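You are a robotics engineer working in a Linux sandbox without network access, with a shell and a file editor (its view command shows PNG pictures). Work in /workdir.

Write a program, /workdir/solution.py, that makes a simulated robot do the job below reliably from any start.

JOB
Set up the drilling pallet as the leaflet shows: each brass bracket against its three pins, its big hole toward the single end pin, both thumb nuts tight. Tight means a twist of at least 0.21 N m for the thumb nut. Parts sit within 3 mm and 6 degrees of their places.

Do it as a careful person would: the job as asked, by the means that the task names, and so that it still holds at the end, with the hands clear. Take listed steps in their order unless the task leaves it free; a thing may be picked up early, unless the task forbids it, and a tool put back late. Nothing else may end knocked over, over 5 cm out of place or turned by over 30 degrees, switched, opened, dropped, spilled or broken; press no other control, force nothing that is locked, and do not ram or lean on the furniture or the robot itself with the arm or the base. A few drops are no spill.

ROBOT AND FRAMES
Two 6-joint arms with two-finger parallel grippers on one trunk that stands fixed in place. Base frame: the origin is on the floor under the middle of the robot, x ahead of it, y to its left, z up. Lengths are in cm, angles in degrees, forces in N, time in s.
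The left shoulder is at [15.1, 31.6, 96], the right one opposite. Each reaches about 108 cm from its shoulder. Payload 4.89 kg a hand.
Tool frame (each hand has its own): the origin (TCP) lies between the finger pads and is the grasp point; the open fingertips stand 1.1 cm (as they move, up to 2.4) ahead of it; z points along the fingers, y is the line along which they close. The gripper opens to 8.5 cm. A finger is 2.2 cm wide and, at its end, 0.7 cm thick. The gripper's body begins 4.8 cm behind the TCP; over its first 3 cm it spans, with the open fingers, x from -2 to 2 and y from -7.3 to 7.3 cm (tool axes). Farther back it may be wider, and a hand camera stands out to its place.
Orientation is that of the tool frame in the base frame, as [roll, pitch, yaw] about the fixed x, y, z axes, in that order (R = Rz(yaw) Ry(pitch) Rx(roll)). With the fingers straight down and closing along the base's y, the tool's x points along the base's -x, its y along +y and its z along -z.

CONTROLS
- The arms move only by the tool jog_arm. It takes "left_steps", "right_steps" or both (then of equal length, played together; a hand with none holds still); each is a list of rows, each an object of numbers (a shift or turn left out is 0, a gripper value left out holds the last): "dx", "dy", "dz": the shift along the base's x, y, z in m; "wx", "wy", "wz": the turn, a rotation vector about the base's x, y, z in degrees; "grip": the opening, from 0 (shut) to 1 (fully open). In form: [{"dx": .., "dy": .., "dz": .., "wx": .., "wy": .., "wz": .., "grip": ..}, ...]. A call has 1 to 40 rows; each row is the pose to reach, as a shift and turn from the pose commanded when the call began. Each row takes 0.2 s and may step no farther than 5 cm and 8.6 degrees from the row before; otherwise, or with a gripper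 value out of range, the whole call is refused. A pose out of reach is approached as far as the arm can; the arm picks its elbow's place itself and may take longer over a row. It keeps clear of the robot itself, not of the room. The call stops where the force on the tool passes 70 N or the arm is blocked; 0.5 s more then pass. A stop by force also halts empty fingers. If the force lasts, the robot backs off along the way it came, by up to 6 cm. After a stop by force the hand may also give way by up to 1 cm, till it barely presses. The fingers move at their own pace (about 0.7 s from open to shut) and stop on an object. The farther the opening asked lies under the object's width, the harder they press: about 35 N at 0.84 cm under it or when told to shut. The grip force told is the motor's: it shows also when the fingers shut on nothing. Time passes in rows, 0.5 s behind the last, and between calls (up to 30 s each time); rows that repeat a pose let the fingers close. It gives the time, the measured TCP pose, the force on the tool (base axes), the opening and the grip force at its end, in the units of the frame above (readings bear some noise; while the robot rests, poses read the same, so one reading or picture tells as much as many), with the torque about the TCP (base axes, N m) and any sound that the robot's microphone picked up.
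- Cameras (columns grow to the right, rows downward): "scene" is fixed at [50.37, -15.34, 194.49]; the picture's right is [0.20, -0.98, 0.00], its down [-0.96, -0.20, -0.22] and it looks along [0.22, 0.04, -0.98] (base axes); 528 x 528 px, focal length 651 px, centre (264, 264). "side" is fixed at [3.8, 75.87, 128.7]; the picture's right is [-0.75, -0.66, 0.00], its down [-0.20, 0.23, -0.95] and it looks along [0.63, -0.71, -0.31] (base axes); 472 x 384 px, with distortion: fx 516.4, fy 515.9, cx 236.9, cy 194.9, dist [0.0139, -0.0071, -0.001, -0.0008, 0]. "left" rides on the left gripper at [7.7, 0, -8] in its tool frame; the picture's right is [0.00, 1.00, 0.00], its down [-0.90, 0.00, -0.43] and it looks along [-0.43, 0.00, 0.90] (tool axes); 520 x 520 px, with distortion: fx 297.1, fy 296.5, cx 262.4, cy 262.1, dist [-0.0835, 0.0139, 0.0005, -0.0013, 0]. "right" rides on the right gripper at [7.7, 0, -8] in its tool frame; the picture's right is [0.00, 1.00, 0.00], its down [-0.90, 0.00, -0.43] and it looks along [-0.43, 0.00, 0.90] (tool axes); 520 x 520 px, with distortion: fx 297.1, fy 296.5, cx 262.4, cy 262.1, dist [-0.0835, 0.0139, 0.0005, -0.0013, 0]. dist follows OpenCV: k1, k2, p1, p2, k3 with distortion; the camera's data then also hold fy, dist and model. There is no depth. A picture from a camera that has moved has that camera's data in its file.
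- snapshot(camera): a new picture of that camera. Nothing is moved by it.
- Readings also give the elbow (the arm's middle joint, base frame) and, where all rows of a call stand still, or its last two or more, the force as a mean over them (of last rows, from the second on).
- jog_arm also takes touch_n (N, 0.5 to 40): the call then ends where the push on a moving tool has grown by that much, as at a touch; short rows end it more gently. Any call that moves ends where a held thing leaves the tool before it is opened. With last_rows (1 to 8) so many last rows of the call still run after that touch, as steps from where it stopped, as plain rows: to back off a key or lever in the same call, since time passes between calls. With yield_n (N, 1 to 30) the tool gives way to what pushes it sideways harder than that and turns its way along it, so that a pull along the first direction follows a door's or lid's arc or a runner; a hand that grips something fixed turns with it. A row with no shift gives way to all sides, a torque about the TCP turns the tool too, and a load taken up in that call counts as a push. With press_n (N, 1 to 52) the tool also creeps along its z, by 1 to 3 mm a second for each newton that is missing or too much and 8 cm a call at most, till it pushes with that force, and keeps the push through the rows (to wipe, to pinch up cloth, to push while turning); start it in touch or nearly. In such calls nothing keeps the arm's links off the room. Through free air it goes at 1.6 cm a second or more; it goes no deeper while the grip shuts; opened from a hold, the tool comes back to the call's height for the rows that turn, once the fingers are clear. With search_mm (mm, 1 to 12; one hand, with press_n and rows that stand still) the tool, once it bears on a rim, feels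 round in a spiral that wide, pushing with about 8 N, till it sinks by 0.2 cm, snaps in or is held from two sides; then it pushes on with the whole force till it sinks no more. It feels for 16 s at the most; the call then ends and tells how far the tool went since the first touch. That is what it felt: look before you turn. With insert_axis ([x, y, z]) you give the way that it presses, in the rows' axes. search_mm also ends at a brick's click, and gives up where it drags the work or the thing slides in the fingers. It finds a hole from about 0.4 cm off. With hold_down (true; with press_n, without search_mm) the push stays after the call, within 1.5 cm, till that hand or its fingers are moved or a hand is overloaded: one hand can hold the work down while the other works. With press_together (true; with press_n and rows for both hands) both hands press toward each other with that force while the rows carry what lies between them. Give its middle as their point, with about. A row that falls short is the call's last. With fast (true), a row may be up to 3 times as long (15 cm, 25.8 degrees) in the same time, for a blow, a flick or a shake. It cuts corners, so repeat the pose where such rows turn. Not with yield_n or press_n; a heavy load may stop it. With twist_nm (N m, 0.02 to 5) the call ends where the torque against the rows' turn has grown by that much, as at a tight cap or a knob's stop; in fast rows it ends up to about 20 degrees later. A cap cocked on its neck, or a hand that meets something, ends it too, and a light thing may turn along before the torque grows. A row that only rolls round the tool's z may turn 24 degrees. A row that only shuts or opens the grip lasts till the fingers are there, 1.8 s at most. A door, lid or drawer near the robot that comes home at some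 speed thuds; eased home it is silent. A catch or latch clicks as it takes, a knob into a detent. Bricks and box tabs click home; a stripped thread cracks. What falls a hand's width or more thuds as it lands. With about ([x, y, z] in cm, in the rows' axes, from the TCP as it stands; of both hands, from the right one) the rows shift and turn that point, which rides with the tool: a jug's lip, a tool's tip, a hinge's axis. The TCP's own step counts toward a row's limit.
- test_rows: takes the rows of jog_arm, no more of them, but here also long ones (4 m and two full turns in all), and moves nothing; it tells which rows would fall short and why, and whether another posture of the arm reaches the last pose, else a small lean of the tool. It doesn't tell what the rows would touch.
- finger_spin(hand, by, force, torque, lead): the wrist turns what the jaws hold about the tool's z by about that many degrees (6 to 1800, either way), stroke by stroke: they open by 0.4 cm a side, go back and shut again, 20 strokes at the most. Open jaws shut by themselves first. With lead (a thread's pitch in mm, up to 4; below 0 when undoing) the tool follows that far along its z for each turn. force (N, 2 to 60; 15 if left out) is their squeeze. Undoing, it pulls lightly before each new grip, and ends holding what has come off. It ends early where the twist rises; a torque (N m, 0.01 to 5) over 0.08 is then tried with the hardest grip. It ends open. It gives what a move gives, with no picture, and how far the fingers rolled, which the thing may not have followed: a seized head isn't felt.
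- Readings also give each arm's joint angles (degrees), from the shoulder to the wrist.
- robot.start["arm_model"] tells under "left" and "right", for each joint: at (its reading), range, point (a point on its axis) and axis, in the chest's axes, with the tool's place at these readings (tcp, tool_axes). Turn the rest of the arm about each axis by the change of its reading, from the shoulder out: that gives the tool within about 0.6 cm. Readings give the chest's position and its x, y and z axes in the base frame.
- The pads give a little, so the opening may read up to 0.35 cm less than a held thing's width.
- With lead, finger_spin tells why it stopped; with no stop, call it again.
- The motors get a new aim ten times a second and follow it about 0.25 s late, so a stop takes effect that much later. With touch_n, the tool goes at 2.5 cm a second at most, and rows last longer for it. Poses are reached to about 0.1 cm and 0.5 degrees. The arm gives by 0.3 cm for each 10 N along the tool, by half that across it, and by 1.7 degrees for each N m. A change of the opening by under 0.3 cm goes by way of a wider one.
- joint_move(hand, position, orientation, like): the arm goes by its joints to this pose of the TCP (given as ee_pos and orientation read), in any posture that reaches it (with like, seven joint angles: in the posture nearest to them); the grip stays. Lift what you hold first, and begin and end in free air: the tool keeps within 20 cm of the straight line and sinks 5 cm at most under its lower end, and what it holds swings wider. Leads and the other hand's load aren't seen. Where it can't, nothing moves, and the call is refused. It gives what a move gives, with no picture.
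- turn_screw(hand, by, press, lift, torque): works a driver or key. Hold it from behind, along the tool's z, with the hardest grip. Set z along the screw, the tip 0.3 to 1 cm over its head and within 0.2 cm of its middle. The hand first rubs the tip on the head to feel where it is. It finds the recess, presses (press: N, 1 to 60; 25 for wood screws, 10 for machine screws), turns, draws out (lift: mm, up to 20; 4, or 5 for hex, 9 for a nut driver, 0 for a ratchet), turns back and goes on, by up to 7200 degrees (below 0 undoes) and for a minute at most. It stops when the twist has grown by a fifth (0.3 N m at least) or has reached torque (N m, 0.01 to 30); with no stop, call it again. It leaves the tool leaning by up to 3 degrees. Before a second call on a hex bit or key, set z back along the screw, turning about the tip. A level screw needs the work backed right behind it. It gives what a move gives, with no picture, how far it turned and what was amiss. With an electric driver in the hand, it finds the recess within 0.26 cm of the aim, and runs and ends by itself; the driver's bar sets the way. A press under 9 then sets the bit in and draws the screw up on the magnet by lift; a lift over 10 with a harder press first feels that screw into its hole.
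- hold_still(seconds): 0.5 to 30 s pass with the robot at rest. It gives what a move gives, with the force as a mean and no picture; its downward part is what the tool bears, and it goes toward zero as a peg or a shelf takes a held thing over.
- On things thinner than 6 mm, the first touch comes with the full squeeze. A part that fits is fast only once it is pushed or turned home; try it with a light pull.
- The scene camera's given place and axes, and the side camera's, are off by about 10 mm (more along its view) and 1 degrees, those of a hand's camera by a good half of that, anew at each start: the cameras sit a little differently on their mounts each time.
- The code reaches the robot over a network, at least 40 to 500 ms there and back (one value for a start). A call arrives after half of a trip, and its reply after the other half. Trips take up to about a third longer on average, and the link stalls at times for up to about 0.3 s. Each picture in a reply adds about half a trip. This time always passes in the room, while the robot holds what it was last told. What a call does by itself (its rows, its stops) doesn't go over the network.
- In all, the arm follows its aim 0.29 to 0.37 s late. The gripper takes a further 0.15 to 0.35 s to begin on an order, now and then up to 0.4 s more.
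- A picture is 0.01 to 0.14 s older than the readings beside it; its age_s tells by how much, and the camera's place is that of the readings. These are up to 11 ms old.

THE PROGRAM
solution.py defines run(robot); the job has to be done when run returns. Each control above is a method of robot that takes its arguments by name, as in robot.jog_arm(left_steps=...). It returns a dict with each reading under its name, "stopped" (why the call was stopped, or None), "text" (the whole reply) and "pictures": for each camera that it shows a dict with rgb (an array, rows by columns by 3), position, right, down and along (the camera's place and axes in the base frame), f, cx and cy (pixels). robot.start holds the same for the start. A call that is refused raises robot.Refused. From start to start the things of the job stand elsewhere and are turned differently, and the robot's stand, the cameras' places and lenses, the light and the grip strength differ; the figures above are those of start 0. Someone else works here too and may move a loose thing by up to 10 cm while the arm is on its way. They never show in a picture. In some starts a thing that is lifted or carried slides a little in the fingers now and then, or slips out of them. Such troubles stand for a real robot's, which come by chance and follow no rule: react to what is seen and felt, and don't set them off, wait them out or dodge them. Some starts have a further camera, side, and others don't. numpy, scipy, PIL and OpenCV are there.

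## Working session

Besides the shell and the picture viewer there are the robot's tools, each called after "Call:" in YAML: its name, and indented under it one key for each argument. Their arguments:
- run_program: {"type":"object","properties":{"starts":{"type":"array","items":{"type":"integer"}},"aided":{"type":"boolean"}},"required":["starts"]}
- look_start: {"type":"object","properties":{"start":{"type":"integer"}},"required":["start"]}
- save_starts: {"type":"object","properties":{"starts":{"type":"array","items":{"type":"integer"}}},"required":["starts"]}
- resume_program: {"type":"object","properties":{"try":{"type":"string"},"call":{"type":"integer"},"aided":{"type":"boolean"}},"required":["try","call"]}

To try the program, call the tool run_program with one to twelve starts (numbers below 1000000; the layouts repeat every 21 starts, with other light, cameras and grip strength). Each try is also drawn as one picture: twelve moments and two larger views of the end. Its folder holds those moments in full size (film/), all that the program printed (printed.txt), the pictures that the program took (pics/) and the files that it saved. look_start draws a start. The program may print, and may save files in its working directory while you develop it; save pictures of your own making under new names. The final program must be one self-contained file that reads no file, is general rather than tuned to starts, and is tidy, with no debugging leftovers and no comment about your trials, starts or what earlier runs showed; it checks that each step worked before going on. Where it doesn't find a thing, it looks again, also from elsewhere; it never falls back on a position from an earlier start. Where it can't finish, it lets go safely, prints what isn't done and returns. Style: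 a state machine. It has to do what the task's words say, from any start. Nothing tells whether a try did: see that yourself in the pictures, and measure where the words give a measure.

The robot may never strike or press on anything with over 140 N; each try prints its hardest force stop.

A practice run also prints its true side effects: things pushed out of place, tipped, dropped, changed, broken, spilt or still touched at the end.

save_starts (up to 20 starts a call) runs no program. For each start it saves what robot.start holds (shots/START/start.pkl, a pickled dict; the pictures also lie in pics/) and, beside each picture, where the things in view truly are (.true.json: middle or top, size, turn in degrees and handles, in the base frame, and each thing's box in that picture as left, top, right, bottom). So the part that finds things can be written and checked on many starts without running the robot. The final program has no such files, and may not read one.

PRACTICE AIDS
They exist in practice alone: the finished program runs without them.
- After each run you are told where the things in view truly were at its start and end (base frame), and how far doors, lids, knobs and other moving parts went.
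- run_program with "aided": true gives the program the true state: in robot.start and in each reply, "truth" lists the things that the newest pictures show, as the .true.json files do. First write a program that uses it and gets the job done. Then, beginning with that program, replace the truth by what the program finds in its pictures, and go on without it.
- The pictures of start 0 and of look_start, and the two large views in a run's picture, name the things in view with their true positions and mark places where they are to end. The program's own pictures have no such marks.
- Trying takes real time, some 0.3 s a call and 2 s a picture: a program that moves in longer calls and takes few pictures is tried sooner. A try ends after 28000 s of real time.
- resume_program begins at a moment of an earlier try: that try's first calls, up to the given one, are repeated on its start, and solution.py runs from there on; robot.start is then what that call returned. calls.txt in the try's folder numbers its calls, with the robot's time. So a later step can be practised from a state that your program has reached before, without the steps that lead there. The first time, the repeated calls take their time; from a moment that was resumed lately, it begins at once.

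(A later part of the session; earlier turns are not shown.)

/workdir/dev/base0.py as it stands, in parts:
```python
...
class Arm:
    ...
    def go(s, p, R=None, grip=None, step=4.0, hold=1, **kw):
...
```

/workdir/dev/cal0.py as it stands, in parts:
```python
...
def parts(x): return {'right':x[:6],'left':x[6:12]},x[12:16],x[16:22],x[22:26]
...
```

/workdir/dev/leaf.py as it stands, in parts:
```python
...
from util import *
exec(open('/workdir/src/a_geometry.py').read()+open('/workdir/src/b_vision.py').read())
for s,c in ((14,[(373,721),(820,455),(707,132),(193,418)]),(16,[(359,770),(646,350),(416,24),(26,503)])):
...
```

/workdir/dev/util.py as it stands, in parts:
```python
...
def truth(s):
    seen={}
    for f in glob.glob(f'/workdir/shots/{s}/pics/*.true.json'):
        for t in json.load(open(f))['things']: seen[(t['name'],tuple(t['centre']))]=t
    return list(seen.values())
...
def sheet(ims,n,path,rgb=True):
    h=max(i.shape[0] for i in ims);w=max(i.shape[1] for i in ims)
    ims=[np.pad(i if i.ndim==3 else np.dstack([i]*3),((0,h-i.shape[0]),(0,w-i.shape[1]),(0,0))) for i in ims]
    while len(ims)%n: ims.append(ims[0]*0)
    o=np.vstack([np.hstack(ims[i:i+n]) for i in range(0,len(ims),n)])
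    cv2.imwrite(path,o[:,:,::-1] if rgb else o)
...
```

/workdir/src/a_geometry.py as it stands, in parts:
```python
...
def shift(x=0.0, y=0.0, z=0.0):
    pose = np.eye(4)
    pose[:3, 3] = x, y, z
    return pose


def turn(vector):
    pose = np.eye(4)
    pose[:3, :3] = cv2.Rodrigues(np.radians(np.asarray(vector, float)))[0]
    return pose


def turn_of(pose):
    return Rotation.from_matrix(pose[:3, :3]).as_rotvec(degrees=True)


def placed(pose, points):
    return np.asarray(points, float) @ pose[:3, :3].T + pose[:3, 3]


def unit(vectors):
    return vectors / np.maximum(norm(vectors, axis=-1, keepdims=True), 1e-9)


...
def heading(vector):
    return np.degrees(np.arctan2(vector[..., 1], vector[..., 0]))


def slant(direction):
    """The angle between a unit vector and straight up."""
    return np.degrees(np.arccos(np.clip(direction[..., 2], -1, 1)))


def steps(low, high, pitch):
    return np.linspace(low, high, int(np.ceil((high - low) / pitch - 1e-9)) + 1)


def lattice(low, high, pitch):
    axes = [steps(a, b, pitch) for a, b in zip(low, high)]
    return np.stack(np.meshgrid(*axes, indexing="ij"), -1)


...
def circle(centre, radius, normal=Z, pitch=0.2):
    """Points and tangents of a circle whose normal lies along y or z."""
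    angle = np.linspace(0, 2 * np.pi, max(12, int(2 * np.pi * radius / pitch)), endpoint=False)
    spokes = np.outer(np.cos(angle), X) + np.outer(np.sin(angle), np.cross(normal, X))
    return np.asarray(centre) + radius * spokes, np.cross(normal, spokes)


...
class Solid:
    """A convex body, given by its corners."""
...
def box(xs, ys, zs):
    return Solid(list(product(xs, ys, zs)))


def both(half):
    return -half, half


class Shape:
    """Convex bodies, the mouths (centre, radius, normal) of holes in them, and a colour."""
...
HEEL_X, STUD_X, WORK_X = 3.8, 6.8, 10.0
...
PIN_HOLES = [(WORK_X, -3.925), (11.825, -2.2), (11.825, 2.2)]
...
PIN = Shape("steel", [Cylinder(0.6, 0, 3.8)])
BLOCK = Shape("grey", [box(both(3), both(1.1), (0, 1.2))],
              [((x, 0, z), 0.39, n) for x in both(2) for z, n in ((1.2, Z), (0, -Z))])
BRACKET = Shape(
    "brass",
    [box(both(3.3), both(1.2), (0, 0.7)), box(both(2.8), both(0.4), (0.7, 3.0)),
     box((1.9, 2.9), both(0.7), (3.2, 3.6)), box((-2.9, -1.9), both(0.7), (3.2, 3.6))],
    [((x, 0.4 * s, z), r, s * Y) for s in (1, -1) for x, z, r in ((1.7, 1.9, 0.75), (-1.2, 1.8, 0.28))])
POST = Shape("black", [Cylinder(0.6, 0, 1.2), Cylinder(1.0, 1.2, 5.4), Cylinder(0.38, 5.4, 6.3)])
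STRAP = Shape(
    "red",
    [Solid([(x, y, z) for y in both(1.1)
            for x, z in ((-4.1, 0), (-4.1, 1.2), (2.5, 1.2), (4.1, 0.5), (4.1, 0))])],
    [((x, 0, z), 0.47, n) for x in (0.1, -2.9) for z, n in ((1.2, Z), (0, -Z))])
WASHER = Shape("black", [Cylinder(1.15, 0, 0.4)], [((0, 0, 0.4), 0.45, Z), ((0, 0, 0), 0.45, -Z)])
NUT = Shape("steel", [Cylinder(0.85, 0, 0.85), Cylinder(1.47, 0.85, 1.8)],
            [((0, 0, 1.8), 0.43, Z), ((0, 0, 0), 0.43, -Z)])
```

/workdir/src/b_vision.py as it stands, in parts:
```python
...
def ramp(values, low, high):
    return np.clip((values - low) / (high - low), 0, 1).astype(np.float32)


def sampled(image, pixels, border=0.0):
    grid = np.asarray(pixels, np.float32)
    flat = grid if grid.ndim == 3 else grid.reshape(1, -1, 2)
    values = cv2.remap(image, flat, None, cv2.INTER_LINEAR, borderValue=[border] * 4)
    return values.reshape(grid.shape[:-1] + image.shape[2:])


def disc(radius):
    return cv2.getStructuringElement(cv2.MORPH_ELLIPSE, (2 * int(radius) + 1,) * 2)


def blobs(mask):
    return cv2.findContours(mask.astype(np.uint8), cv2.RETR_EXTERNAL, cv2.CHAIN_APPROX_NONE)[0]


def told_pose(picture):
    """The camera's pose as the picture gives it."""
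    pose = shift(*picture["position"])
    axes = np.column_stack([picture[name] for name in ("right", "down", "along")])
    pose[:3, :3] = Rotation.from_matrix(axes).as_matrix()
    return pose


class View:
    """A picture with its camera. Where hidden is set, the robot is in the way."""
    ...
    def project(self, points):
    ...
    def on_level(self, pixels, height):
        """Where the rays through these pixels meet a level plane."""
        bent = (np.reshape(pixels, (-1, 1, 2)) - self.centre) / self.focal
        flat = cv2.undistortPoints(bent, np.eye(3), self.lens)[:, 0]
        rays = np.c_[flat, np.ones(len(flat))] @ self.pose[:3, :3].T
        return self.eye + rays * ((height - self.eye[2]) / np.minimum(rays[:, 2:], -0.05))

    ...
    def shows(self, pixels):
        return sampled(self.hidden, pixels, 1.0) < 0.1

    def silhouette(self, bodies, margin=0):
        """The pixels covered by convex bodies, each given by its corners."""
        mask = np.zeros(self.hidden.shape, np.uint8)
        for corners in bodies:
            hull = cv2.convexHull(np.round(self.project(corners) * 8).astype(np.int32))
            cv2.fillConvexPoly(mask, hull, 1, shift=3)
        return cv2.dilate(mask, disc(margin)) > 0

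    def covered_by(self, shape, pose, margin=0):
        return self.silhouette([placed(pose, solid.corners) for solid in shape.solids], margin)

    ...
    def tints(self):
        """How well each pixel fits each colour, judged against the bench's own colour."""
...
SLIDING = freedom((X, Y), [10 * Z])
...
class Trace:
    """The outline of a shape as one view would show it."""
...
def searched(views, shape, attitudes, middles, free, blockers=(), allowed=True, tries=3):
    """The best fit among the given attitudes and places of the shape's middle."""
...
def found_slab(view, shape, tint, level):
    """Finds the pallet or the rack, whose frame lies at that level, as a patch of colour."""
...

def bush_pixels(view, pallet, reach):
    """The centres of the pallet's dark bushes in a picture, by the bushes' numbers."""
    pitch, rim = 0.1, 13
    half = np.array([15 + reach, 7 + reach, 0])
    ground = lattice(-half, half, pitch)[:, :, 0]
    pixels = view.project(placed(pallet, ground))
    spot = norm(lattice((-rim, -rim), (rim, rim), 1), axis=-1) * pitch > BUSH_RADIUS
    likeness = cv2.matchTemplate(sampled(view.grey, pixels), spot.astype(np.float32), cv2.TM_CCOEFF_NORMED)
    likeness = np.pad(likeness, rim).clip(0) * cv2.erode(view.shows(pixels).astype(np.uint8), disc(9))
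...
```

```bash
cd /workdir && cat >> src/a_geometry.py <<'E'
LEAFLET = Shape("white", [Solid([(x, y, z) for y in both(21) for x, z in ((0, 0), (15, 26), (18, 0))])])


# ---------------------------------------------------------------- kinds of parts

@dataclass
class Faces:
    """Two opposite faces that the pads can pinch, as x and z spans of a frame midway between."""
    width: float
    xs: tuple
    zs: tuple
    frame: np.ndarray = field(default_factory=shift)
    cost: float = 0.0


@dataclass(eq=False)
class Kind:
    name: str
    shape: Shape
    seats: list  # its poses in a station
    entry: float  # how far above its seat it meets the hole, dowels or stud that guide it
    drop: float  # how far above its seat it may be let go
    twins: np.ndarray  # the turns that leave it looking the same
    rests: list  # the attitudes in which it can lie, upright first
    faces: list


def twins(shape, count, flips=False):
    over = shift(*shape.middle) @ turn(180 * X) @ shift(*-shape.middle)
    return np.array([flip @ turn(360 / count * n * Z)
                     for flip in [shift(), over][:1 + flips] for n in range(count)])


UPRIGHT, ON_SIDE, ON_OTHER_SIDE, UPSIDE_DOWN = (turn(angle * X) for angle in (0, 90, -90, 180))
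FLAT_FACES = shift(z=0.6) @ ON_SIDE

PINS = Kind("locating pin", PIN, [shift(x, y, -1.4) for x, y in PIN_HOLES], 1.4, 0.3,
            twins(PIN, 24, True), [UPRIGHT, ON_SIDE], [Faces(1.2, both(0.3), (0.2, 3.6))])
BLOCKS = Kind("rest block", BLOCK, [shift(WORK_X) @ turn(90 * Z)], 0.8, 0.3,
              twins(BLOCK, 2, True), [UPRIGHT, ON_SIDE],
              [Faces(2.2, both(3), (0, 1.2)), Faces(6.0, both(1.1), (0, 1.2), turn(90 * Z), 1.5),
               Faces(1.2, both(3), both(1.1), FLAT_FACES, 1.0)])
BRACKETS = Kind("bracket", BRACKET, [shift(WORK_X, 0, 1.2) @ turn(-90 * Z)], 1.2, 0.0,
                twins(BRACKET, 1), [UPRIGHT, turn(100 * X), turn(-100 * X), UPSIDE_DOWN],
                [Faces(0.8, both(2.8), (0.7, 3.0)), Faces(2.4, both(3.3), (0, 0.7), cost=2.0),
                 Faces(6.6, both(1.2), (0, 0.7), turn(90 * Z), 2.0)])
POSTS = Kind("heel post", POST, [shift(HEEL_X, 0, -1.2)], 1.2, 0.3,
             twins(POST, 24), [UPRIGHT, ON_SIDE], [Faces(2.0, both(0.3), (1.3, 5.3))])
STRAPS = Kind("strap clamp", STRAP, [shift(STUD_X - 0.1, 0, 4.2)], 2.3, 0.0,
              twins(STRAP, 1), [UPRIGHT, ON_SIDE, ON_OTHER_SIDE, UPSIDE_DOWN, turn(-90 * Y)],
              [Faces(2.2, (-4.1, 3.0), (0, 1.2)), Faces(1.2, (-4.1, 2.5), both(1.1), FLAT_FACES, 1.0)])
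WASHERS = Kind("washer", WASHER, [shift(STUD_X, 0, 5.4)], 1.1, 0.5,
               twins(WASHER, 24, True), [UPRIGHT], [Faces(2.3, both(0.3), (0, 0.4))])
NUTS = Kind("thumb nut", NUT, [shift(STUD_X, 0, 5.8)], 0.7, 0.0,
            twins(NUT, 24), [UPRIGHT, UPSIDE_DOWN, ON_SIDE], [Faces(2.94, both(0.3), (0.85, 1.8))])
LEAFLET_ORDER = [PINS, BLOCKS, BRACKETS, POSTS, STRAPS, WASHERS, NUTS]


E
python3 - <<'E'
s=open('/workdir/src/a_geometry.py').read()
s=s.replace("""((0, 0, 0), 0.43, -Z)])

\nLEAFLET""","""((0, 0, 0), 0.43, -Z)])
LEAFLET""").replace("""((0, 0, 0), 0.43, -Z)])

LEAFLET""","""((0, 0, 0), 0.43, -Z)])
LEAFLET""")
open('/workdir/src/a_geometry.py','w').write(s)
E
cat > src/c_arm.py <<'E'
# ---------------------------------------------------------------- the hand and the room it needs

FULL_OPENING = 8.5
PAD_HALF, PAD_LENGTH = 1.1, 3.75
DOWN = turn(180 * Y)


def tip_ahead(opening):
    """How far the fingertips stand ahead of the TCP; they swing forward as they shut."""
    return np.sqrt(5.75 ** 2 - (opening / 2 - 0.57) ** 2) - 3.3


@lru_cache(maxsize=None)
def hand(narrow, wide):
    """The fingers, knuckles and body in the tool frame, as the opening goes from narrow to wide."""
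    tip, inner, outer = tip_ahead(narrow), narrow / 2, wide / 2
    fingers = [box(both(half), (s * inner, s * (outer + thick)), (tip - 4.0, tip - short))
               for s in (1, -1) for half, thick, short in ((PAD_HALF, 0.75, 0), (0.75, 1.35, 0.65))]
    knuckles = [box(both(1.35), (s * (inner + 0.4), s * (outer + 3.1)), (tip - 5.5, tip - 3.9)) for s in (1, -1)]
    knuckles += [box(both(1.95), both(outer + 1.7), (tip - 7.0, tip - 4.1)),
                 box(both(1.35), both(outer + 3.9), (tip - 7.0, tip - 5.5)),
                 box(both(1.95), both(min(outer + 5.3, 7.5)), (-9, tip - 7.0))]
    body = [box(both(3.0), both(3.8), (-9, -4.8)), box((-5.3, 4.5), both(4.5), (-30, -8.5)),
            box((4.5, 10.3), both(1.6), (-12, -7.8))]
    return Shape("black", fingers, pitch=0.45), Shape("black", knuckles, pitch=0.8), Shape("black", body, pitch=2.2)


class Relief:
    """A height map of the bench with what stands on it, as (shape, pose) pairs."""
    PITCH = 0.1
    HALF = np.array([45, 70])

    def __init__(self, centre, level, things):
        self.level, self.low = level, centre[:2] - self.HALF
        self.size = (2 * self.HALF / self.PITCH).astype(int)
        self.maps = {0: np.full(self.size, level, np.float32)}
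        for shape, pose in things:
            for solid in shape.solids:
                self.add(solid, pose)

    def cells(self, points):
        return np.round((points[..., :2] - self.low) / self.PITCH).astype(int).clip(0, self.size - 1)

    def add(self, solid, pose):
        cells = self.cells(placed(pose, solid.corners))
        low, high = cells.min(0), cells.max(0)
        planes = solid.planes @ inv(pose)
        beyond = (self.low + lattice(low, high, 1) * self.PITCH) @ planes[:, :2].T + planes[:, 3]
        up = planes[:, 2] >= 0
        top = (-beyond[..., up] / (planes[up, 2] + 1e-9)).min(-1)
        foot = (-beyond[..., ~up] / (planes[~up, 2] - 1e-9)).max(-1)
        patch = self.maps[0][low[0]:high[0] + 1, low[1]:high[1] + 1]
        np.maximum(patch, top, out=patch, where=top > foot, casting="unsafe")

    def heights(self, points, margin=0):
        """The greatest height within the margin round each point."""
        reach = round(margin / self.PITCH)
        if reach not in self.maps:
            self.maps[reach] = cv2.dilate(self.maps[0], disc(reach))
        cells = self.cells(points)
        return self.maps[reach][cells[..., 0], cells[..., 1]]

    def room(self, poses, points, margin):
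        """How far a body made of these points could sink from each pose."""
        rooms = [np.zeros(0)]
        for first in range(0, len(poses), 500):
            some = poses[first:first + 500]
            there = points @ some[:, :3, :3].transpose(0, 2, 1) + some[:, None, :3, 3]
            rooms.append((there[..., 2] - self.heights(there, margin)).min(1))
        return np.concatenate(rooms)

    def hand_room(self, poses, narrow, wide, margin=0.1):
        """How far the hand could sink from each pose of the tool."""
        fingers, knuckles, body = hand(round(narrow, 1), round(wide, 1))
        return np.minimum.reduce([self.room(poses, fingers.skin, margin),
                                  self.room(poses, knuckles.skin, max(margin, 0.3)) - 0.2,
                                  self.room(poses, body.skin, 1.5) - 0.7])


# ---------------------------------------------------------------- the arms

HAND_LENGTH, WRIST_LINK, SIDE_OFFSET, FULL_STRETCH = 24.2, 9.97, 13.33, 81.2
WRIST_ROLL = 168
WRIST_HEIGHT = 14


class Trouble(Exception):
    """A step did not work."""


class Arm:
    def __init__(self, robot, side):
        self.robot, self.side = robot, side
        self.inward = 1 if side == "right" else -1
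        self.shoulder = np.add(robot.start["chest position"], robot.start["arm_model"][side]["point"][0])
        self.home = shift(42, -46 * self.inward, 100) @ DOWN
        self.bias = np.zeros(3)
        self.reply = robot.start
        self.mount = inv(self.pose) @ told_pose(robot.start["pictures"][side])
        self.calibrated = False

    def reading(self, name):
        return self.reply[f"{self.side}_{name}"]

    @property
    def pose(self):
        pose = shift(*(self.bias + self.reading("ee_pos")))
        pose[:3, :3] = Rotation.from_euler("xyz", self.reading("orientation"), degrees=True).as_matrix()
        return pose

    @property
    def opening(self):
        return self.reading("opening")

    def wrist(self, places, directions):
        """For places of the TCP and directions of the fingers: the way from the shoulder to the
        end of the forearm, and the direction of the link that follows it."""
        centre = places - HAND_LENGTH * directions - self.shoulder
        offset = self.inward * SIDE_OFFSET
        swing = np.radians(heading(centre)) - np.arcsin((offset / norm(centre[..., :2], axis=-1)).clip(-1, 1))
        across = np.stack([-np.sin(swing), np.cos(swing), 0 * swing], -1)
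        link = unit(np.cross(directions, across))
        return centre - WRIST_LINK * link - offset * across, link

    def roll(self, poses):
        """The angle of the last joint."""
        link = self.wrist(poses[..., :3, 3], poses[..., :3, 2])[1]
        return -heading(np.einsum("...i,...ij->...j", -link, poses[..., :3, :3]))

    def strain(self, poses, level, lift=0.0):
        """How awkward each pose is, with a lift from it; infinite where it is out of reach."""
        low, high = (self.wrist(poses[:, :3, 3] + rise * Z, poses[:, :3, 2])[0] for rise in (0, lift))
        spare = FULL_STRETCH - np.maximum(norm(low, axis=1), norm(high, axis=1))
        roll = abs(self.roll(poses)) / WRIST_ROLL
        possible = (spare > 0) & (roll < 1) & (self.shoulder[2] + low[:, 2] > level + WRIST_HEIGHT)
        return np.where(possible, 0.5 * roll ** 2 + 0.5 * ramp(spare, 2, 0), np.inf)

    def jog(self, poses, opening=None, **options):
        """Leads the tool through the poses. Tells whether something stopped it."""
        start, rows = self.pose, []
        for pose in poses:
            change = np.r_[(pose - start)[:3, 3] / 100, turn_of(pose @ inv(start))].round(6)
            rows.append(dict(zip(("dx", "dy", "dz", "wx", "wy", "wz"), change.tolist())))
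            if opening is not None:
                rows[-1]["grip"] = float(np.clip(opening / FULL_OPENING, 0, 1))
        self.reply = self.robot.jog_arm(**{f"{self.side}_steps": rows}, **options)
        return self.reply["stopped"] is not None

    def grip(self, opening):
        self.jog([self.pose], opening)

    def slide(self, way, step=1.5, **options):
        """Moves straight without turning."""
        shares = steps(0, 1, max(step / max(norm(way), step), 1 / 39))[1:]
        return self.jog([shift(*(share * way)) @ self.pose for share in [*shares, 1]], **options)

    def line(self, target):
        """Closely spaced poses up to the target, the way round that the last joint allows."""
        ends = np.array([self.pose, target])
        rolls = self.roll(ends)
        length = max(norm((ends[1] - ends[0])[:3, 3]), 20 * norm((ends[1] - ends[0])[:3, 2]), np.ptp(rolls) / 4, 1)
        share = steps(0, 1, 0.5 / length)
        blend = np.c_[1 - share, share]
        directions, places = unit(blend @ ends[:, :3, 2]), blend @ ends[:, :3, 3]
        places[:, :2] += HAND_LENGTH * (directions - blend @ ends[:, :3, 2])[:, :2]
        link = self.wrist(places, directions)[1]
        across = Rotation.from_rotvec(directions * (blend @ rolls)[:, None], degrees=True).apply(-link)
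        poses = np.tile(np.eye(4), (len(share), 1, 1))
        poses[:, :3] = np.stack([across, np.cross(directions, across), directions, places], -1)
        return poses

    def travel(self, target, relief, opening=None, load=None):
        """Goes to the target, over whatever is in the way. The load is given by points in the
        tool frame."""
        path = self.line(target)
        openings = sorted([self.opening, self.opening if opening is None else opening])
        room = relief.hand_room(path, *openings, margin=1.5)
        if load is not None:
            room = np.minimum(room, relief.room(path, load, 1.5))
        need = ndimage.maximum_filter1d(path[:, 2, 3] - room + (3.0 if load is None else 1.2), 9)
        need = np.maximum(need, path[:, 2, 3])
        need = np.minimum(np.maximum.accumulate(need), np.maximum.accumulate(need[::-1])[::-1])
        index = np.arange(len(need))
        path[:, 2, 3] = (need - 0.6 * abs(index - index[:, None])).max(1)
        legs = [rows_along(leg, 4.0 if load is None else 3.0)
                for leg in (upright_line(self.pose, path[0]), path, upright_line(path[-1], target))]
        rows = [pose for leg in legs if leg for pose in leg + leg[-1:]]
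        for first in range(0, len(rows), 40):
            if self.jog(rows[first:first + 40], opening):
                raise Trouble(f"the {self.side} arm was stopped on its way")
        if norm((self.pose - target)[:3, 3]) > 0.8 or norm(turn_of(target @ inv(self.pose))) > 3:
            raise Trouble(f"the {self.side} arm fell short")

    def settle(self, target, point=(0, 0, 0), slack=0.05):
        """Makes up for small errors until a point of the tool is over its place at the target."""
        for _ in range(5):
            pose = self.pose
            turned = norm(turn_of(target @ inv(pose))) > 0.6
            error = placed(target, point) - placed(pose, point)
            if not turned and norm(error[:2]) < slack and abs(error[2]) < 0.3:
                return
            goal = target if turned else shift(*error) @ pose
            self.jog(rows_along(self.line(goal), 1.5) + [goal])

    def look(self):
        view = View(self.robot.snapshot(camera=self.side)["pictures"][self.side])
        view.pose = self.pose @ self.mount
        fingers, knuckles, body = hand(*[round(self.opening, 1)] * 2)
        solids = fingers.solids + knuckles.solids + body.solids[:1]
        view.hidden[:] = view.silhouette([placed(self.pose, solid.corners) for solid in solids], 3)
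        return view


def upright_line(start, end):
    rise = (end - start)[2, 3]
    return np.array([shift(z=share * rise) @ start for share in steps(0, 1, 0.02)])


def rows_along(path, step):
    """Picks poses from a closely spaced path, no farther apart than a row may go."""
    turns = Rotation.from_matrix(path[:, :3, :3])
    angles = np.degrees((turns[1:] * turns[:-1].inv()).magnitude())
    lengths = norm(np.diff(path[:, :3, 3], axis=0), axis=1)
    total = np.r_[0, np.cumsum(np.maximum(lengths / step, angles / 6.0))]
    if total[-1] < 0.01:
        return []
    return list(path[np.searchsorted(total, steps(0, total[-1], 1)[1:] - 1e-9)])


E
cat > src/d_plan.py <<'E'
# ---------------------------------------------------------------- planning a carry

STEEPEST = 60
OPEN_TO_TAKE, OPEN_TO_LEAVE = 0.8, 0.4


@lru_cache(maxsize=None)
def grasps(kind):
    """The ways to hold a part: poses of the tool in its frame, the widths held, and their costs."""
    poses, widths, costs = [], [], []
    pitches = np.r_[-165:-60:15, -60:60:5, 60:181:15]
    for faces, pitch in product(kind.faces, pitches):
        low, high = np.array([faces.xs, (0, 0), faces.zs]).T
        spots = lattice(low + (0.05, 0, 0.05), high - (0.05, 0, 0.05), 0.1).reshape(-1, 3)
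        attitude = turn(pitch * Y) @ DOWN
        across, along = attitude[:3, 0], attitude[:3, 2]
        corners = lattice(np.floor(low) - (2, 0, 2), np.ceil(high) + (2, 0, 1), 0.25).reshape(-1, 3) + 0.1 * Z
        tips = corners + PAD_HALF * abs(across) * (-np.sign(along[0].round(6)), 0, 1)

        def under_pads(points, half, back, front):
            u, v = (points @ axis - (tips @ axis)[:, None] for axis in (across, along))
            return (abs(u) < half) & (v > back) & (v < front)

        touched = under_pads(spots, PAD_HALF, 1 - PAD_LENGTH, 0)
        count = np.maximum(touched.sum(1), 1)
        centres = touched @ spots / count[:, None]
        skin = placed(inv(faces.frame), kind.shape.skin)
        wider = skin[abs(skin[:, 1]) > faces.width / 2 + 0.05]
        good = ((count >= min(40, 0.7 * len(spots))) & ~under_pads(skin[::5], 2.2, -20, -4.2).any(1)
                & ~under_pads(wider, PAD_HALF + 0.2, -20, 0.2).any(1))
        ample = min(len(spots), 120)
        middle = placed(inv(faces.frame), kind.shape.middle)
        cost = (faces.cost + np.maximum(ample / count - 1, 0) + 0.4 * norm(centres - middle, axis=1)
                + abs((centres - tips) @ across) + 0.3 * abs((tips - centres) @ along - 0.8))
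        for spin in [0] if len(kind.twins) > 4 else [0, 180]:
            tool = attitude @ turn(spin * Z) @ shift(z=-tip_ahead(faces.width))
            poses += [faces.frame @ shift(*tip) @ tool for tip in tips[good]]
            widths += [faces.width] * good.sum()
            costs += list(cost[good])
    return np.array(poses), np.array(widths), np.array(costs)


class Access:
    """What it costs one arm to use each grasp on a part in a given pose."""

    def __init__(self, arm, relief, kind, pose, gap, lift, steepest=STEEPEST):
        self.relief, self.gap = relief, gap
        self.grasps, self.widths, _ = grasps(kind)
        self.twins = pose @ kind.twins
        leans = slant(-np.einsum("kij,gj->gki", self.twins[:, :3, :3], self.grasps[:, :3, 2]))
        grasp, twin = np.nonzero(leans < steepest + 0.1)
        tools = self.twins[twin] @ self.grasps[grasp]
        tips = tools[:, 2, 3] + tools[:, 2, 2] * tip_ahead(self.widths[grasp]) - PAD_HALF * abs(tools[:, 2, 0])
        keep = (abs(tools[:, 2, 1]) < 0.6) & (tips > relief.level)
        grasp, twin, tools = grasp[keep], twin[keep], tools[keep]
        self.costs = np.full(leans.shape, np.inf)
        self.costs[grasp, twin] = (arm.strain(tools, relief.level, lift) + (leans[grasp, twin] / 30) ** 2
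                                   + leans[grasp, twin] / 100 + 8 * abs(tools[:, 2, 1]))
        self.checked = np.zeros(len(leans), bool)

    def check(self, numbers):
        """Adds the cost of lacking room to these grasps, and gives their costs."""
        new = numbers[~self.checked[numbers]]
        self.checked[new] = True
        for width in np.unique(self.widths[new]):
            alike = new[self.widths[new] == width]
            for margin, cost in ((0.1, np.inf), (0.3, 0.7), (0.6, 0.3)):
                row, twin = np.nonzero(np.isfinite(self.costs[alike]))
                tools = self.twins[twin] @ self.grasps[alike[row]]
                tight = self.relief.hand_room(tools, width, width + self.gap, margin) < 0.05
                self.costs[alike[row[tight]], twin[tight]] += cost
        return self.costs[numbers].min(1)

    def twin(self, number):
        return self.twins[self.costs[number].argmin()]


@dataclass
class Carry:
    """A way to take a part from the pose start and leave it in the pose end."""
    cost: float = np.inf
    arm: Arm = None
    grasp: np.ndarray = None
    width: float = 0.0
    start: np.ndarray = None
    end: np.ndarray = None


def cheapest(carries):
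    return min(carries, key=lambda carry: carry.cost, default=Carry())


def best_carry(kind, taking, leaving, extra=0.0):
    """The best carry between two poses, whose accesses are given by arm."""
    poses, widths, costs = grasps(kind)
    best = Carry()
    for arm in [arm for arm in taking if arm in leaving]:
        take, leave = taking[arm], leaving[arm]
        bounds = extra + costs + take.costs.min(1) + leave.costs.min(1)
        order = np.argsort(bounds)
        for first in range(0, len(order), 30):
            some = order[first:first + 30]
            some = some[bounds[some] < best.cost]
            if not len(some):
                break
            totals = extra + costs[some] + leave.check(some)
            totals[np.isfinite(totals)] += take.check(some[np.isfinite(totals)])
            if totals.min() < best.cost:
                n = some[totals.argmin()]
                best = Carry(totals.min(), arm, poses[n], widths[n], take.twin(n), leave.twin(n))
    return best


E
cat > dev/lib.py <<'E'
import sys,time,glob; sys.path.insert(0,'/workdir/dev')
from util import *
for _f in sorted(glob.glob('/workdir/src/*.py')): exec(compile(open(_f).read(),_f,'exec'))
class Fake:
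    def __init__(s,n): s.start=start(n)
KIND={'locating pin':PINS,'rest block':BLOCKS,'brass bracket':BRACKETS,'heel post':POSTS,'strap clamp':STRAPS,'thick washer':WASHERS}
def true_parts(s):
    out=[]
    for t in truth(s):
        k=KIND[t['name']]
        out.append((k,shift(*t['centre'][:2],t['foot_top_z'][0])@turn((t['yaw']+{BLOCKS:90,BRACKETS:90,STRAPS:180}.get(k,0))*Z)))
    return out
def draw(v,things,zoom=1,crop=None,col=(0,255,0),im=None):
    if im is None: im=cv2.resize(v.rgb.astype(np.uint8),None,fx=zoom,fy=zoom,interpolation=cv2.INTER_CUBIC)
    for sh,p in things:
        for u in Trace(v,sh,p).pixels:
            u=np.round((u+.5)*zoom-.5).astype(int)
            if 0<=u[0]<im.shape[1] and 0<=u[1]<im.shape[0]: im[u[1],u[0]]=col
    return im
E
cat > dev/t.py <<'E'
from lib import *
for k in LEAFLET_ORDER:
    t=time.time();g=grasps(k);print(k.name,len(g[0]),time.time()-t,g[0][g[2].argmin()][:3,2:].T,g[2].min())
for s in (0,1,5):
  for side in('left','right'):
    a=Arm(Fake(s),side);w,l=a.wrist(a.pose[:3,3],a.pose[:3,2]);q=a.reading('joint angles')
    print(a.roll(a.pose),q[-1],norm(w),np.sqrt(42.5**2+39.22**2+2*42.5*39.22*np.cos(np.radians(q[3]))))
    L=a.line(shift(80,0,85)@turn(100*Z)@turn(20*Y)@DOWN);print(abs(L[0]-a.pose).max(),abs(L[-1]-shift(80,0,85)@turn(100*Z)@turn(20*Y)@DOWN).max(),len(L))
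print([len(x.skin) for x in hand(2.2,3.0)])
log=pickle.load(open('/workdir/dev/log15.pkl','rb'))
for tag,side,r,p in log[::4]:
    a=Arm(Fake(15),side);a.reply=r;w,l=a.wrist(a.pose[:3,3],a.pose[:3,2]);q=a.reading('joint angles')
    print(side,round(a.roll(a.pose),1),q[-1],norm(w).round(2),np.sqrt(42.5**2+39.22**2+2*42.5*39.22*np.cos(np.radians(q[3]))).round(2))
E
cd dev && python3 t.py
```

```text
locating pin 5919 0.12012147903442383 [[-0.866  0.     0.5  ]
 [ 1.422  0.     1.078]] 0.024700151090587198
rest block 60366 1.5214941501617432 [[-0.     0.     1.   ]
 [ 0.     0.    -1.076]] 0.015000000000000058
bracket 18554 1.023927927017212 [[ 0.     0.    -1.   ]
 [-0.     0.     3.547]] 0.14499999999999982
heel post 5470 0.11000490188598633 [[ 1.     0.     0.   ]
 [-1.684  0.     3.2  ]] 0.03506208158228879
strap clamp 49774 1.3072760105133057 [[-0.     0.     1.   ]
 [ 0.     0.    -1.076]] 0.015000000000000154
washer 2729 0.03660178184509277 [[-0.866  0.    -0.5  ]
 [ 1.396  0.     1.013]] 0.009150466758977625
thumb nut 3056 0.05118227005004883 [[-0.     0.     1.   ]
 [ 0.     0.    -0.279]] 0.1775158063593523
40.95322587219953 -41.1 47.852953400356014 47.819032476016744
2.220446049250313e-16 2.220446049250313e-16 146
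-6.931055815258156 -7.0 58.18383491934473 58.182353129488185
1.1102230246251565e-16 2.220446049250313e-16 88
-18.414471117576547 18.3 59.4199123269488 59.36952870662984
6.695352868347749e-17 2.7755575615628914e-16 76
0.22504391033064255 0.1 58.82391859548035 58.82858873164584
2.168404344971009e-19 8.326672684688674e-17 86
1.9226342236236653 -2.0 60.41154549141287 60.38708663783458
2.43541035559479e-18 2.220446049250313e-16 90
8.03037806731209 8.0 60.555330424779335 60.530813518212945
2.220446049250313e-16 2.7755575615628914e-16 74
[676, 940, 340]
right 5.7 5.7 70.23 70.18
right -164.4 -164.5 71.24 71.21
right 11.6 11.6 74.51 74.49
right -78.1 -78.2 64.49 64.47
right -1.5 -1.6 41.1 41.02
right -7.4 -7.4 59.49 59.47
right -7.7 -7.8 64.14 64.12
right -47.8 -47.9 46.41 46.37
left 3.9 -4.0 62.57 62.55
left 42.9 -43.0 64.71 64.69
left 55.6 -55.7 78.27 78.24
```

```bash
cd /workdir && python3 - <<'E'
s=open('/workdir/src/b_vision.py').read()
s=s.replace('''def bush_pixels(view, pallet, reach):''','''def found_leaflet(view, middle):
    """Finds the leaflet by its lower edge: paper behind it, bench before it and at its ends."""
    ground = lattice((0, -55, 0), (50, 55, 0), 0.5)[:, :, 0]
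    pattern = np.ones((10, 92), np.float32)
    pattern[4:, 4:-4] = -1
    best, pose = -np.inf, None
    for yaw in range(-45, 46):
        frame = shift(*middle) @ turn(yaw * Z)
        wood = sampled(view.tints["bench"], view.project(placed(frame, ground)), 0.5)
        votes = cv2.matchTemplate(wood - 0.5, pattern, cv2.TM_CCORR)
        i, j = np.unravel_index(votes.argmax(), votes.shape)
        if votes[i, j] > best:
            best, pose = votes[i, j], frame @ shift(*ground[i + 3, j + 45])
    return pose if best > 0.2 * pattern.size else None


def stances(kind, rest, pitch):
    """The attitudes that look different, as a part lying in one way is turned on the spot."""
    axis = rest[2, :3]
    alike = np.sum(kind.twins[:, :3, :3] @ axis @ axis > 0.999)
    return [turn(yaw * Z) @ rest for yaw in np.arange(0, 360 / alike if alike < 4 else 1, pitch)]


def resting_height(shape, attitude):
    """The height of a shape's middle over what it lies on."""
    return -placed(attitude, shape.corners - shape.middle)[:, 2].min()


def found_in_patch(view, patch, level, blockers):
    """The kind of upright part that best explains a patch of pixels, its fit, and the fit's merit."""
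    pixels = np.argwhere(patch)[:, ::-1]
    best = None, None, 0.0
    for kind in LEAFLET_ORDER:
        if view.tints[kind.shape.tint][patch].mean() < 0.25:
            continue
        middles = view.on_level(pixels, level + kind.shape.middle[2])
        fit = searched([view], kind.shape, stances(kind, UPRIGHT, 10), middles, SLIDING, blockers)
        share = (view.covered_by(kind.shape, fit.pose, 1) & patch).sum() / len(pixels)
        best = max(best, (kind, fit, fit.score * np.sqrt(share)), key=lambda found: found[2])
    return best


def bush_pixels(view, pallet, reach):''')
s=s.rstrip('\n')+'''


def nudge(change):
    return shift(*change[:3]) @ turn(change[3:6])


def adjusted(shots, mount, pallet):
    """Corrects a hand camera's mount and the pallet's pose together. Each shot is a view, the
    tool's pose and the bushes found. Also gives the error that remains, in pixels."""
    def changed(change):
        return mount @ nudge(change), shift(*change[6:9]) @ pallet @ turn(change[9] * Z)

    def errors(change):
        camera, plate = changed(change)
        gaps = []
        for view, tool, bushes in shots:
            view.pose = tool @ camera
            gaps += list(view.project(placed(plate, BUSHES[list(bushes)])) - list(bushes.values()))
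        return np.r_[0.3 * change[:6], np.ravel(gaps)]

    result = least_squares(errors, least_squares(errors, np.zeros(10)).x, loss="cauchy", f_scale=0.5)
    return *changed(result.x), np.mean(abs(errors(result.x)[6:]))


'''
open('/workdir/src/b_vision.py','w').write(s)
E
cat > src/e_bench.py <<'E'
# ---------------------------------------------------------------- what is known of the bench

CLUTTER_HEIGHT = 9


@dataclass(eq=False)
class Part:
    kind: Kind
    pose: np.ndarray
    sure: bool = False  # its kind, and which way round it lies, are beyond doubt
    racked: bool = False


@dataclass(eq=False)
class Seat:
    kind: Kind
    place: np.ndarray  # in the pallet's frame
    filled: bool = False


class Bench:
    def __init__(self, pallet):
        self.pallet = pallet
        self.rack = self.leaflet = self.outline = None
        self.parts, self.clutter, self.spots = [], [], []
        self.seats = [Seat(kind, turn(station * Z) @ place)
                      for kind in LEAFLET_ORDER for station in (0, 180) for place in kind.seats]

    @property
    def level(self):
        return self.pallet[2, 3] - PALLET_HEIGHT

    def furniture(self):
        """The shapes and poses of all known things but the loose parts and the clutter."""
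        things = [(PALLET, self.pallet), (RACK, self.rack), (PEGS, self.rack), (LEAFLET, self.leaflet)]
        things += [(seat.kind.shape, self.pallet @ seat.place) for seat in self.seats if seat.filled]
        return [(shape, pose) for shape, pose in things if pose is not None]

    def things(self, without=None):
        return self.furniture() + [(part.kind.shape, part.pose) for part in self.parts if part is not without]

    def around(self, spot, without=None):
        """The things that may hide something at this spot."""
        return [(shape, pose) for shape, pose in self.things(without)
                if norm((placed(pose, shape.middle) - spot)[:2]) < shape.radius + 7]

    def relief(self, without=None):
        return Relief(self.pallet[:3, 3], self.level, self.things(without) + self.clutter)

    def sockets(self):
        """The kinds and poses of the parts that the rack can hold."""
        return ([(PINS, self.rack @ shift(x, y, 0.4)) for x, y in RACK_HOLES]
                + [(WASHERS, self.rack @ shift(x, y, 2.6)) for x, y in RACK_PEGS])

    def find_rack(self, view):
        fit = found_slab(view, RACK, "blue", self.level)
        if fit.score < 0.3:
            raise Trouble("the rack is not to be seen")
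        ways = [fit.pose, fit.pose @ turn(180 * Z)]
        if self.rack is None:
            rings = np.vstack([circle((x, y, 3.0), 0.8)[0] for x, y in RACK_PEGS])
            self.rack = min(ways, key=lambda way: sampled(view.grey, view.project(placed(way, rings))).mean())
        else:
            pose = min(ways, key=lambda way: norm((way - self.rack)[:3, 0]))
            if norm(placed(pose, RACK.corners) - placed(self.rack, RACK.corners), axis=1).max() > 1.2:
                self.move_rack(pose)

    def move_rack(self, pose):
        for part in self.parts:
            if part.racked:
                part.pose = pose @ inv(self.rack) @ part.pose
        self.rack = pose

    def survey(self, view):
        """Brings the list of loose things up to date from a picture of the whole bench."""
        middle = self.pallet[:3, 3] - PALLET_HEIGHT * Z
        scale = view.scale(middle)
        self.leaflet = found_leaflet(view, middle)
        self.find_rack(view)
        wood = cv2.morphologyEx((view.tints["bench"] > 0.5).astype(np.uint8), cv2.MORPH_OPEN, disc(0.6 * scale))
        edge = view.on_level(cv2.convexHull(max(blobs(wood), key=cv2.contourArea)), self.level)
        self.outline = edge[:, :2].astype(np.float32)
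        odd = (view.tints["bench"] < 0.5) & (cv2.erode(view.silhouette([edge]).astype(np.uint8), disc(3)) > 0)
        self.parts = [part for part in self.parts
                      if part.racked or part.sure and odd[view.covered_by(part.kind.shape, part.pose)].mean() > 0.6]
        for shape, pose in self.things() + [(kind.shape, pose) for kind, pose in self.sockets()]:
            odd &= ~view.covered_by(shape, pose, (1.0 if shape is LEAFLET else 0.5) * scale)
        self.clutter, self.spots = [], []
        while True:
            odd = ndimage.binary_opening(odd, np.ones((3, 3)))
            labels, count = ndimage.label(ndimage.binary_closing(odd, iterations=2) | odd)
            if not count:
                return
            patch = labels == np.bincount(labels.ravel())[1:].argmax() + 1
            odd &= ~self.explain(view, patch, patch.sum() / scale ** 2)

    def explain(self, view, patch, area):
        """Notes what a patch of the picture shows. Gives the pixels that this accounts for."""
        rim = cv2.convexHull(np.vstack(blobs(patch)))
        ground = view.on_level(rim, self.level)
        if area > 60 or np.ptp(ground, axis=0).max() > 20:
            corners = np.vstack([ground, view.on_level(rim, self.level + CLUTTER_HEIGHT)])
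            self.clutter.append((Shape("grey", [Solid(corners)]), shift()))
        elif area > 0.6:
            kind, fit, merit = found_in_patch(view, patch, self.level, self.around(ground.mean(0)))
            LOG.append((kind and kind.name, round(area, 1), fit and (round(fit.edges, 2), round(fit.colour, 2)), round(merit, 2)))
            if merit > 0.35:
                self.parts.append(Part(kind, fit.pose))
                return view.covered_by(kind.shape, fit.pose, 3) if area > 20 else patch
            self.spots.append(view.on_level(rim, self.level + 1).mean(0))
        return patch


LOG = []
E
cat > dev/t_survey.py <<'E'
from lib import *
ims=[];B={}
for s in map(int,sys.argv[1:]) if sys.argv[1:] else range(40):
    t=time.time();v=View(start(s)['pictures']['scene']);LOG.clear()
    b=Bench(found_slab(v,PALLET,'white',76.2).pose);b.survey(v)
    c=[sum(p.kind is k for p in b.parts) for k in LEAFLET_ORDER]
    print(s,c,len(b.clutter),len(b.spots),None if b.leaflet is None else b.leaflet[:2,3].round(),round(heading(b.rack[:3,0])),round(time.time()-t,1),[(l[0],*map(float,(l[1],*(l[2] or ()),l[3]))) for l in LOG if l[3]<.55])
    ims.append(draw(v,b.things()+b.clutter,2)[60:860])
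sheet(ims[:4],2,'/workdir/v/a.png')
E
cd dev && python3 t_survey.py 0 1 2 3 4 5 6 7 8 9 10 11 12 13 14 15 16 17 18 19 20
```

```text
0 [0, 1, 2, 2, 2, 0, 2] 3 1 [107. -12.] 4 1.9 [('rest block', 26.0, 0.34, 0.87, 0.21)]
1 [0, 2, 1, 2, 2, 0, 2] 3 3 [106. -29.] 18 2.7 [('strap clamp', 34.0, 0.26, 0.92, 0.2), ('strap clamp', 24.1, 0.5, 0.42, 0.31), ('bracket', 1.0, 0.33, 0.18, 0.17)]
2 [0, 2, 2, 3, 2, 0, 2] 1 2 [105. -12.] -8 2.3 [('strap clamp', 53.1, 0.27, 0.93, 0.19), ('washer', 36.7, 0.67, 0.84, 0.25), ('heel post', 11.0, 0.49, 0.9, 0.37)]
3 [1, 3, 1, 2, 2, 0, 2] 2 0 [105. -14.] 12 2.3 [('rest block', 16.1, 0.68, 0.5, 0.52)]
4 [0, 2, 2, 2, 1, 0, 2] 2 2 [105. -14.] 24 2.5 [('washer', 24.5, 0.64, 0.91, 0.28), ('strap clamp', 1.5, 0.38, 0.17, 0.2)]
5 [0, 2, 2, 2, 2, 1, 2] 1 3 [109.  -1.] 1 2.6 [('strap clamp', 51.8, 0.24, 0.94, 0.17), ('rest block', 34.5, 0.45, 0.95, 0.33), ('rest block', 27.5, 0.41, 0.61, 0.22)]
6 [0, 2, 2, 2, 2, 1, 2] 4 0 [105.  -4.] -5 2.1 [('washer', 7.5, 0.61, 0.89, 0.51)]
7 [0, 3, 2, 1, 2, 1, 3] 1 1 [115. -12.] -3 2.5 [('rest block', 11.2, 0.51, 0.66, 0.37), ('strap clamp', 10.9, 0.34, 0.61, 0.27), ('heel post', 0.6, 0.6, 0.48, 0.46)]
8 [1, 3, 2, 2, 2, 0, 3] 2 1 [102. -28.] -2 2.4 [('rest block', 20.0, 0.56, 0.96, 0.35), ('rest block', 11.7, 0.57, 0.98, 0.35), ('thumb nut', 10.4, 0.45, 0.99, 0.4)]
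9 [0, 2, 2, 2, 0, 0, 2] 2 1 [104. -33.] -1 2.0 [('locating pin', 23.3, 0.64, 0.92, 0.3)]
10 [1, 3, 2, 3, 2, 0, 2] 2 0 [107. -24.] 9 2.5 [('rest block', 15.2, 0.47, 0.9, 0.44), ('locating pin', 9.3, 0.85, 0.94, 0.46)]
11 [0, 2, 2, 2, 2, 0, 3] 2 2 [102. -14.] -20 2.3 [('rest block', 35.7, 0.36, 0.94, 0.23), ('thumb nut', 6.0, 0.6, 0.65, 0.53), ('thumb nut', 1.7, 0.38, 0.96, 0.38), ('locating pin', 1.2, 0.55, 0.29, 0.34)]
12 [0, 2, 4, 2, 3, 0, 3] 2 2 [102.  -8.] -17 3.0 [('strap clamp', 59.3, 0.4, 0.96, 0.23), ('rest block', 34.3, 0.52, 0.59, 0.26), ('bracket', 28.5, 0.52, 0.89, 0.38), ('bracket', 7.1, 0.36, 0.86, 0.35), ('thumb nut', 3.0, 0.52, 0.87, 0.51), ('strap clamp', 1.3, 0.53, 0.44, 0.36)]
13 [1, 3, 2, 1, 2, 1, 3] 0 1 [96. -1.] 1 2.8 [('strap clamp', 43.7, 0.41, 0.95, 0.28), ('locating pin', 12.3, 0.81, 0.92, 0.43), ('thumb nut', 11.7, 0.53, 0.96, 0.46)]
14 [1, 3, 2, 2, 4, 1, 3] 0 3 [102. -15.] 17 3.1 [('strap clamp', 53.1, 0.26, 0.86, 0.19), ('strap clamp', 49.1, 0.75, 0.77, 0.5), ('rest block', 28.7, 0.47, 0.85, 0.35), ('strap clamp', 24.8, 0.77, 0.81, 0.52), ('rest block', 14.4, 0.51, 0.58, 0.37), ('thumb nut', 6.0, 0.49, 0.85, 0.48), ('locating pin', 1.5, 0.46, 0.77, 0.33)]
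15 [0, 2, 2, 1, 1, 1, 2] 3 1 [102. -20.] -5 2.5 [('thumb nut', 1.2, 0.36, 0.63, 0.3)]
16 [1, 3, 2, 2, 3, 1, 2] 1 5 [104. -33.] 9 4.9 [('strap clamp', 55.9, 0.55, 0.72, 0.36), ('rest block', 31.7, 0.41, 0.97, 0.29), ('thumb nut', 22.7, 0.43, 0.93, 0.32), ('rest block', 13.9, 0.52, 0.78, 0.51), ('strap clamp', 9.6, 0.48, 0.52, 0.35), ('rest block', 9.3, 0.46, 0.41, 0.3), ('locating pin', 3.4, 0.46, 0.96, 0.39), ('thumb nut', 0.9, 0.48, 0.18, 0.26)]
17 [0, 2, 2, 2, 2, 0, 2] 3 0 [110. -13.] -25 4.0 []
18 [0, 3, 2, 2, 2, 0, 2] 3 2 [104. -14.] 13 3.8 [('strap clamp', 41.7, 0.21, 0.92, 0.16), ('rest block', 33.6, 0.51, 0.44, 0.26), ('rest block', 6.5, 0.54, 0.85, 0.45)]
19 [1, 2, 2, 2, 2, 1, 2] 2 1 [105. -17.] 39 3.6 [('rest block', 28.0, 0.37, 0.73, 0.28), ('washer', 10.8, 0.61, 0.95, 0.5), ('locating pin', 2.6, 0.66, 0.9, 0.53)]
20 [4, 3, 2, 1, 2, 1, 2] 1 1 [105. -19.] -8 3.0 [('rest block', 32.9, 0.48, 0.92, 0.36), ('locating pin', 3.4, 0.35, 0.93, 0.35), ('locating pin', 1.8, 0.45, 0.93, 0.35), ('locating pin', 1.4, 0.45, 1.0, 0.43)]
```

```bash
cd /workdir/dev && python3 t_survey.py 3 7 13 20 >/dev/null
```

```text
(no output)
```

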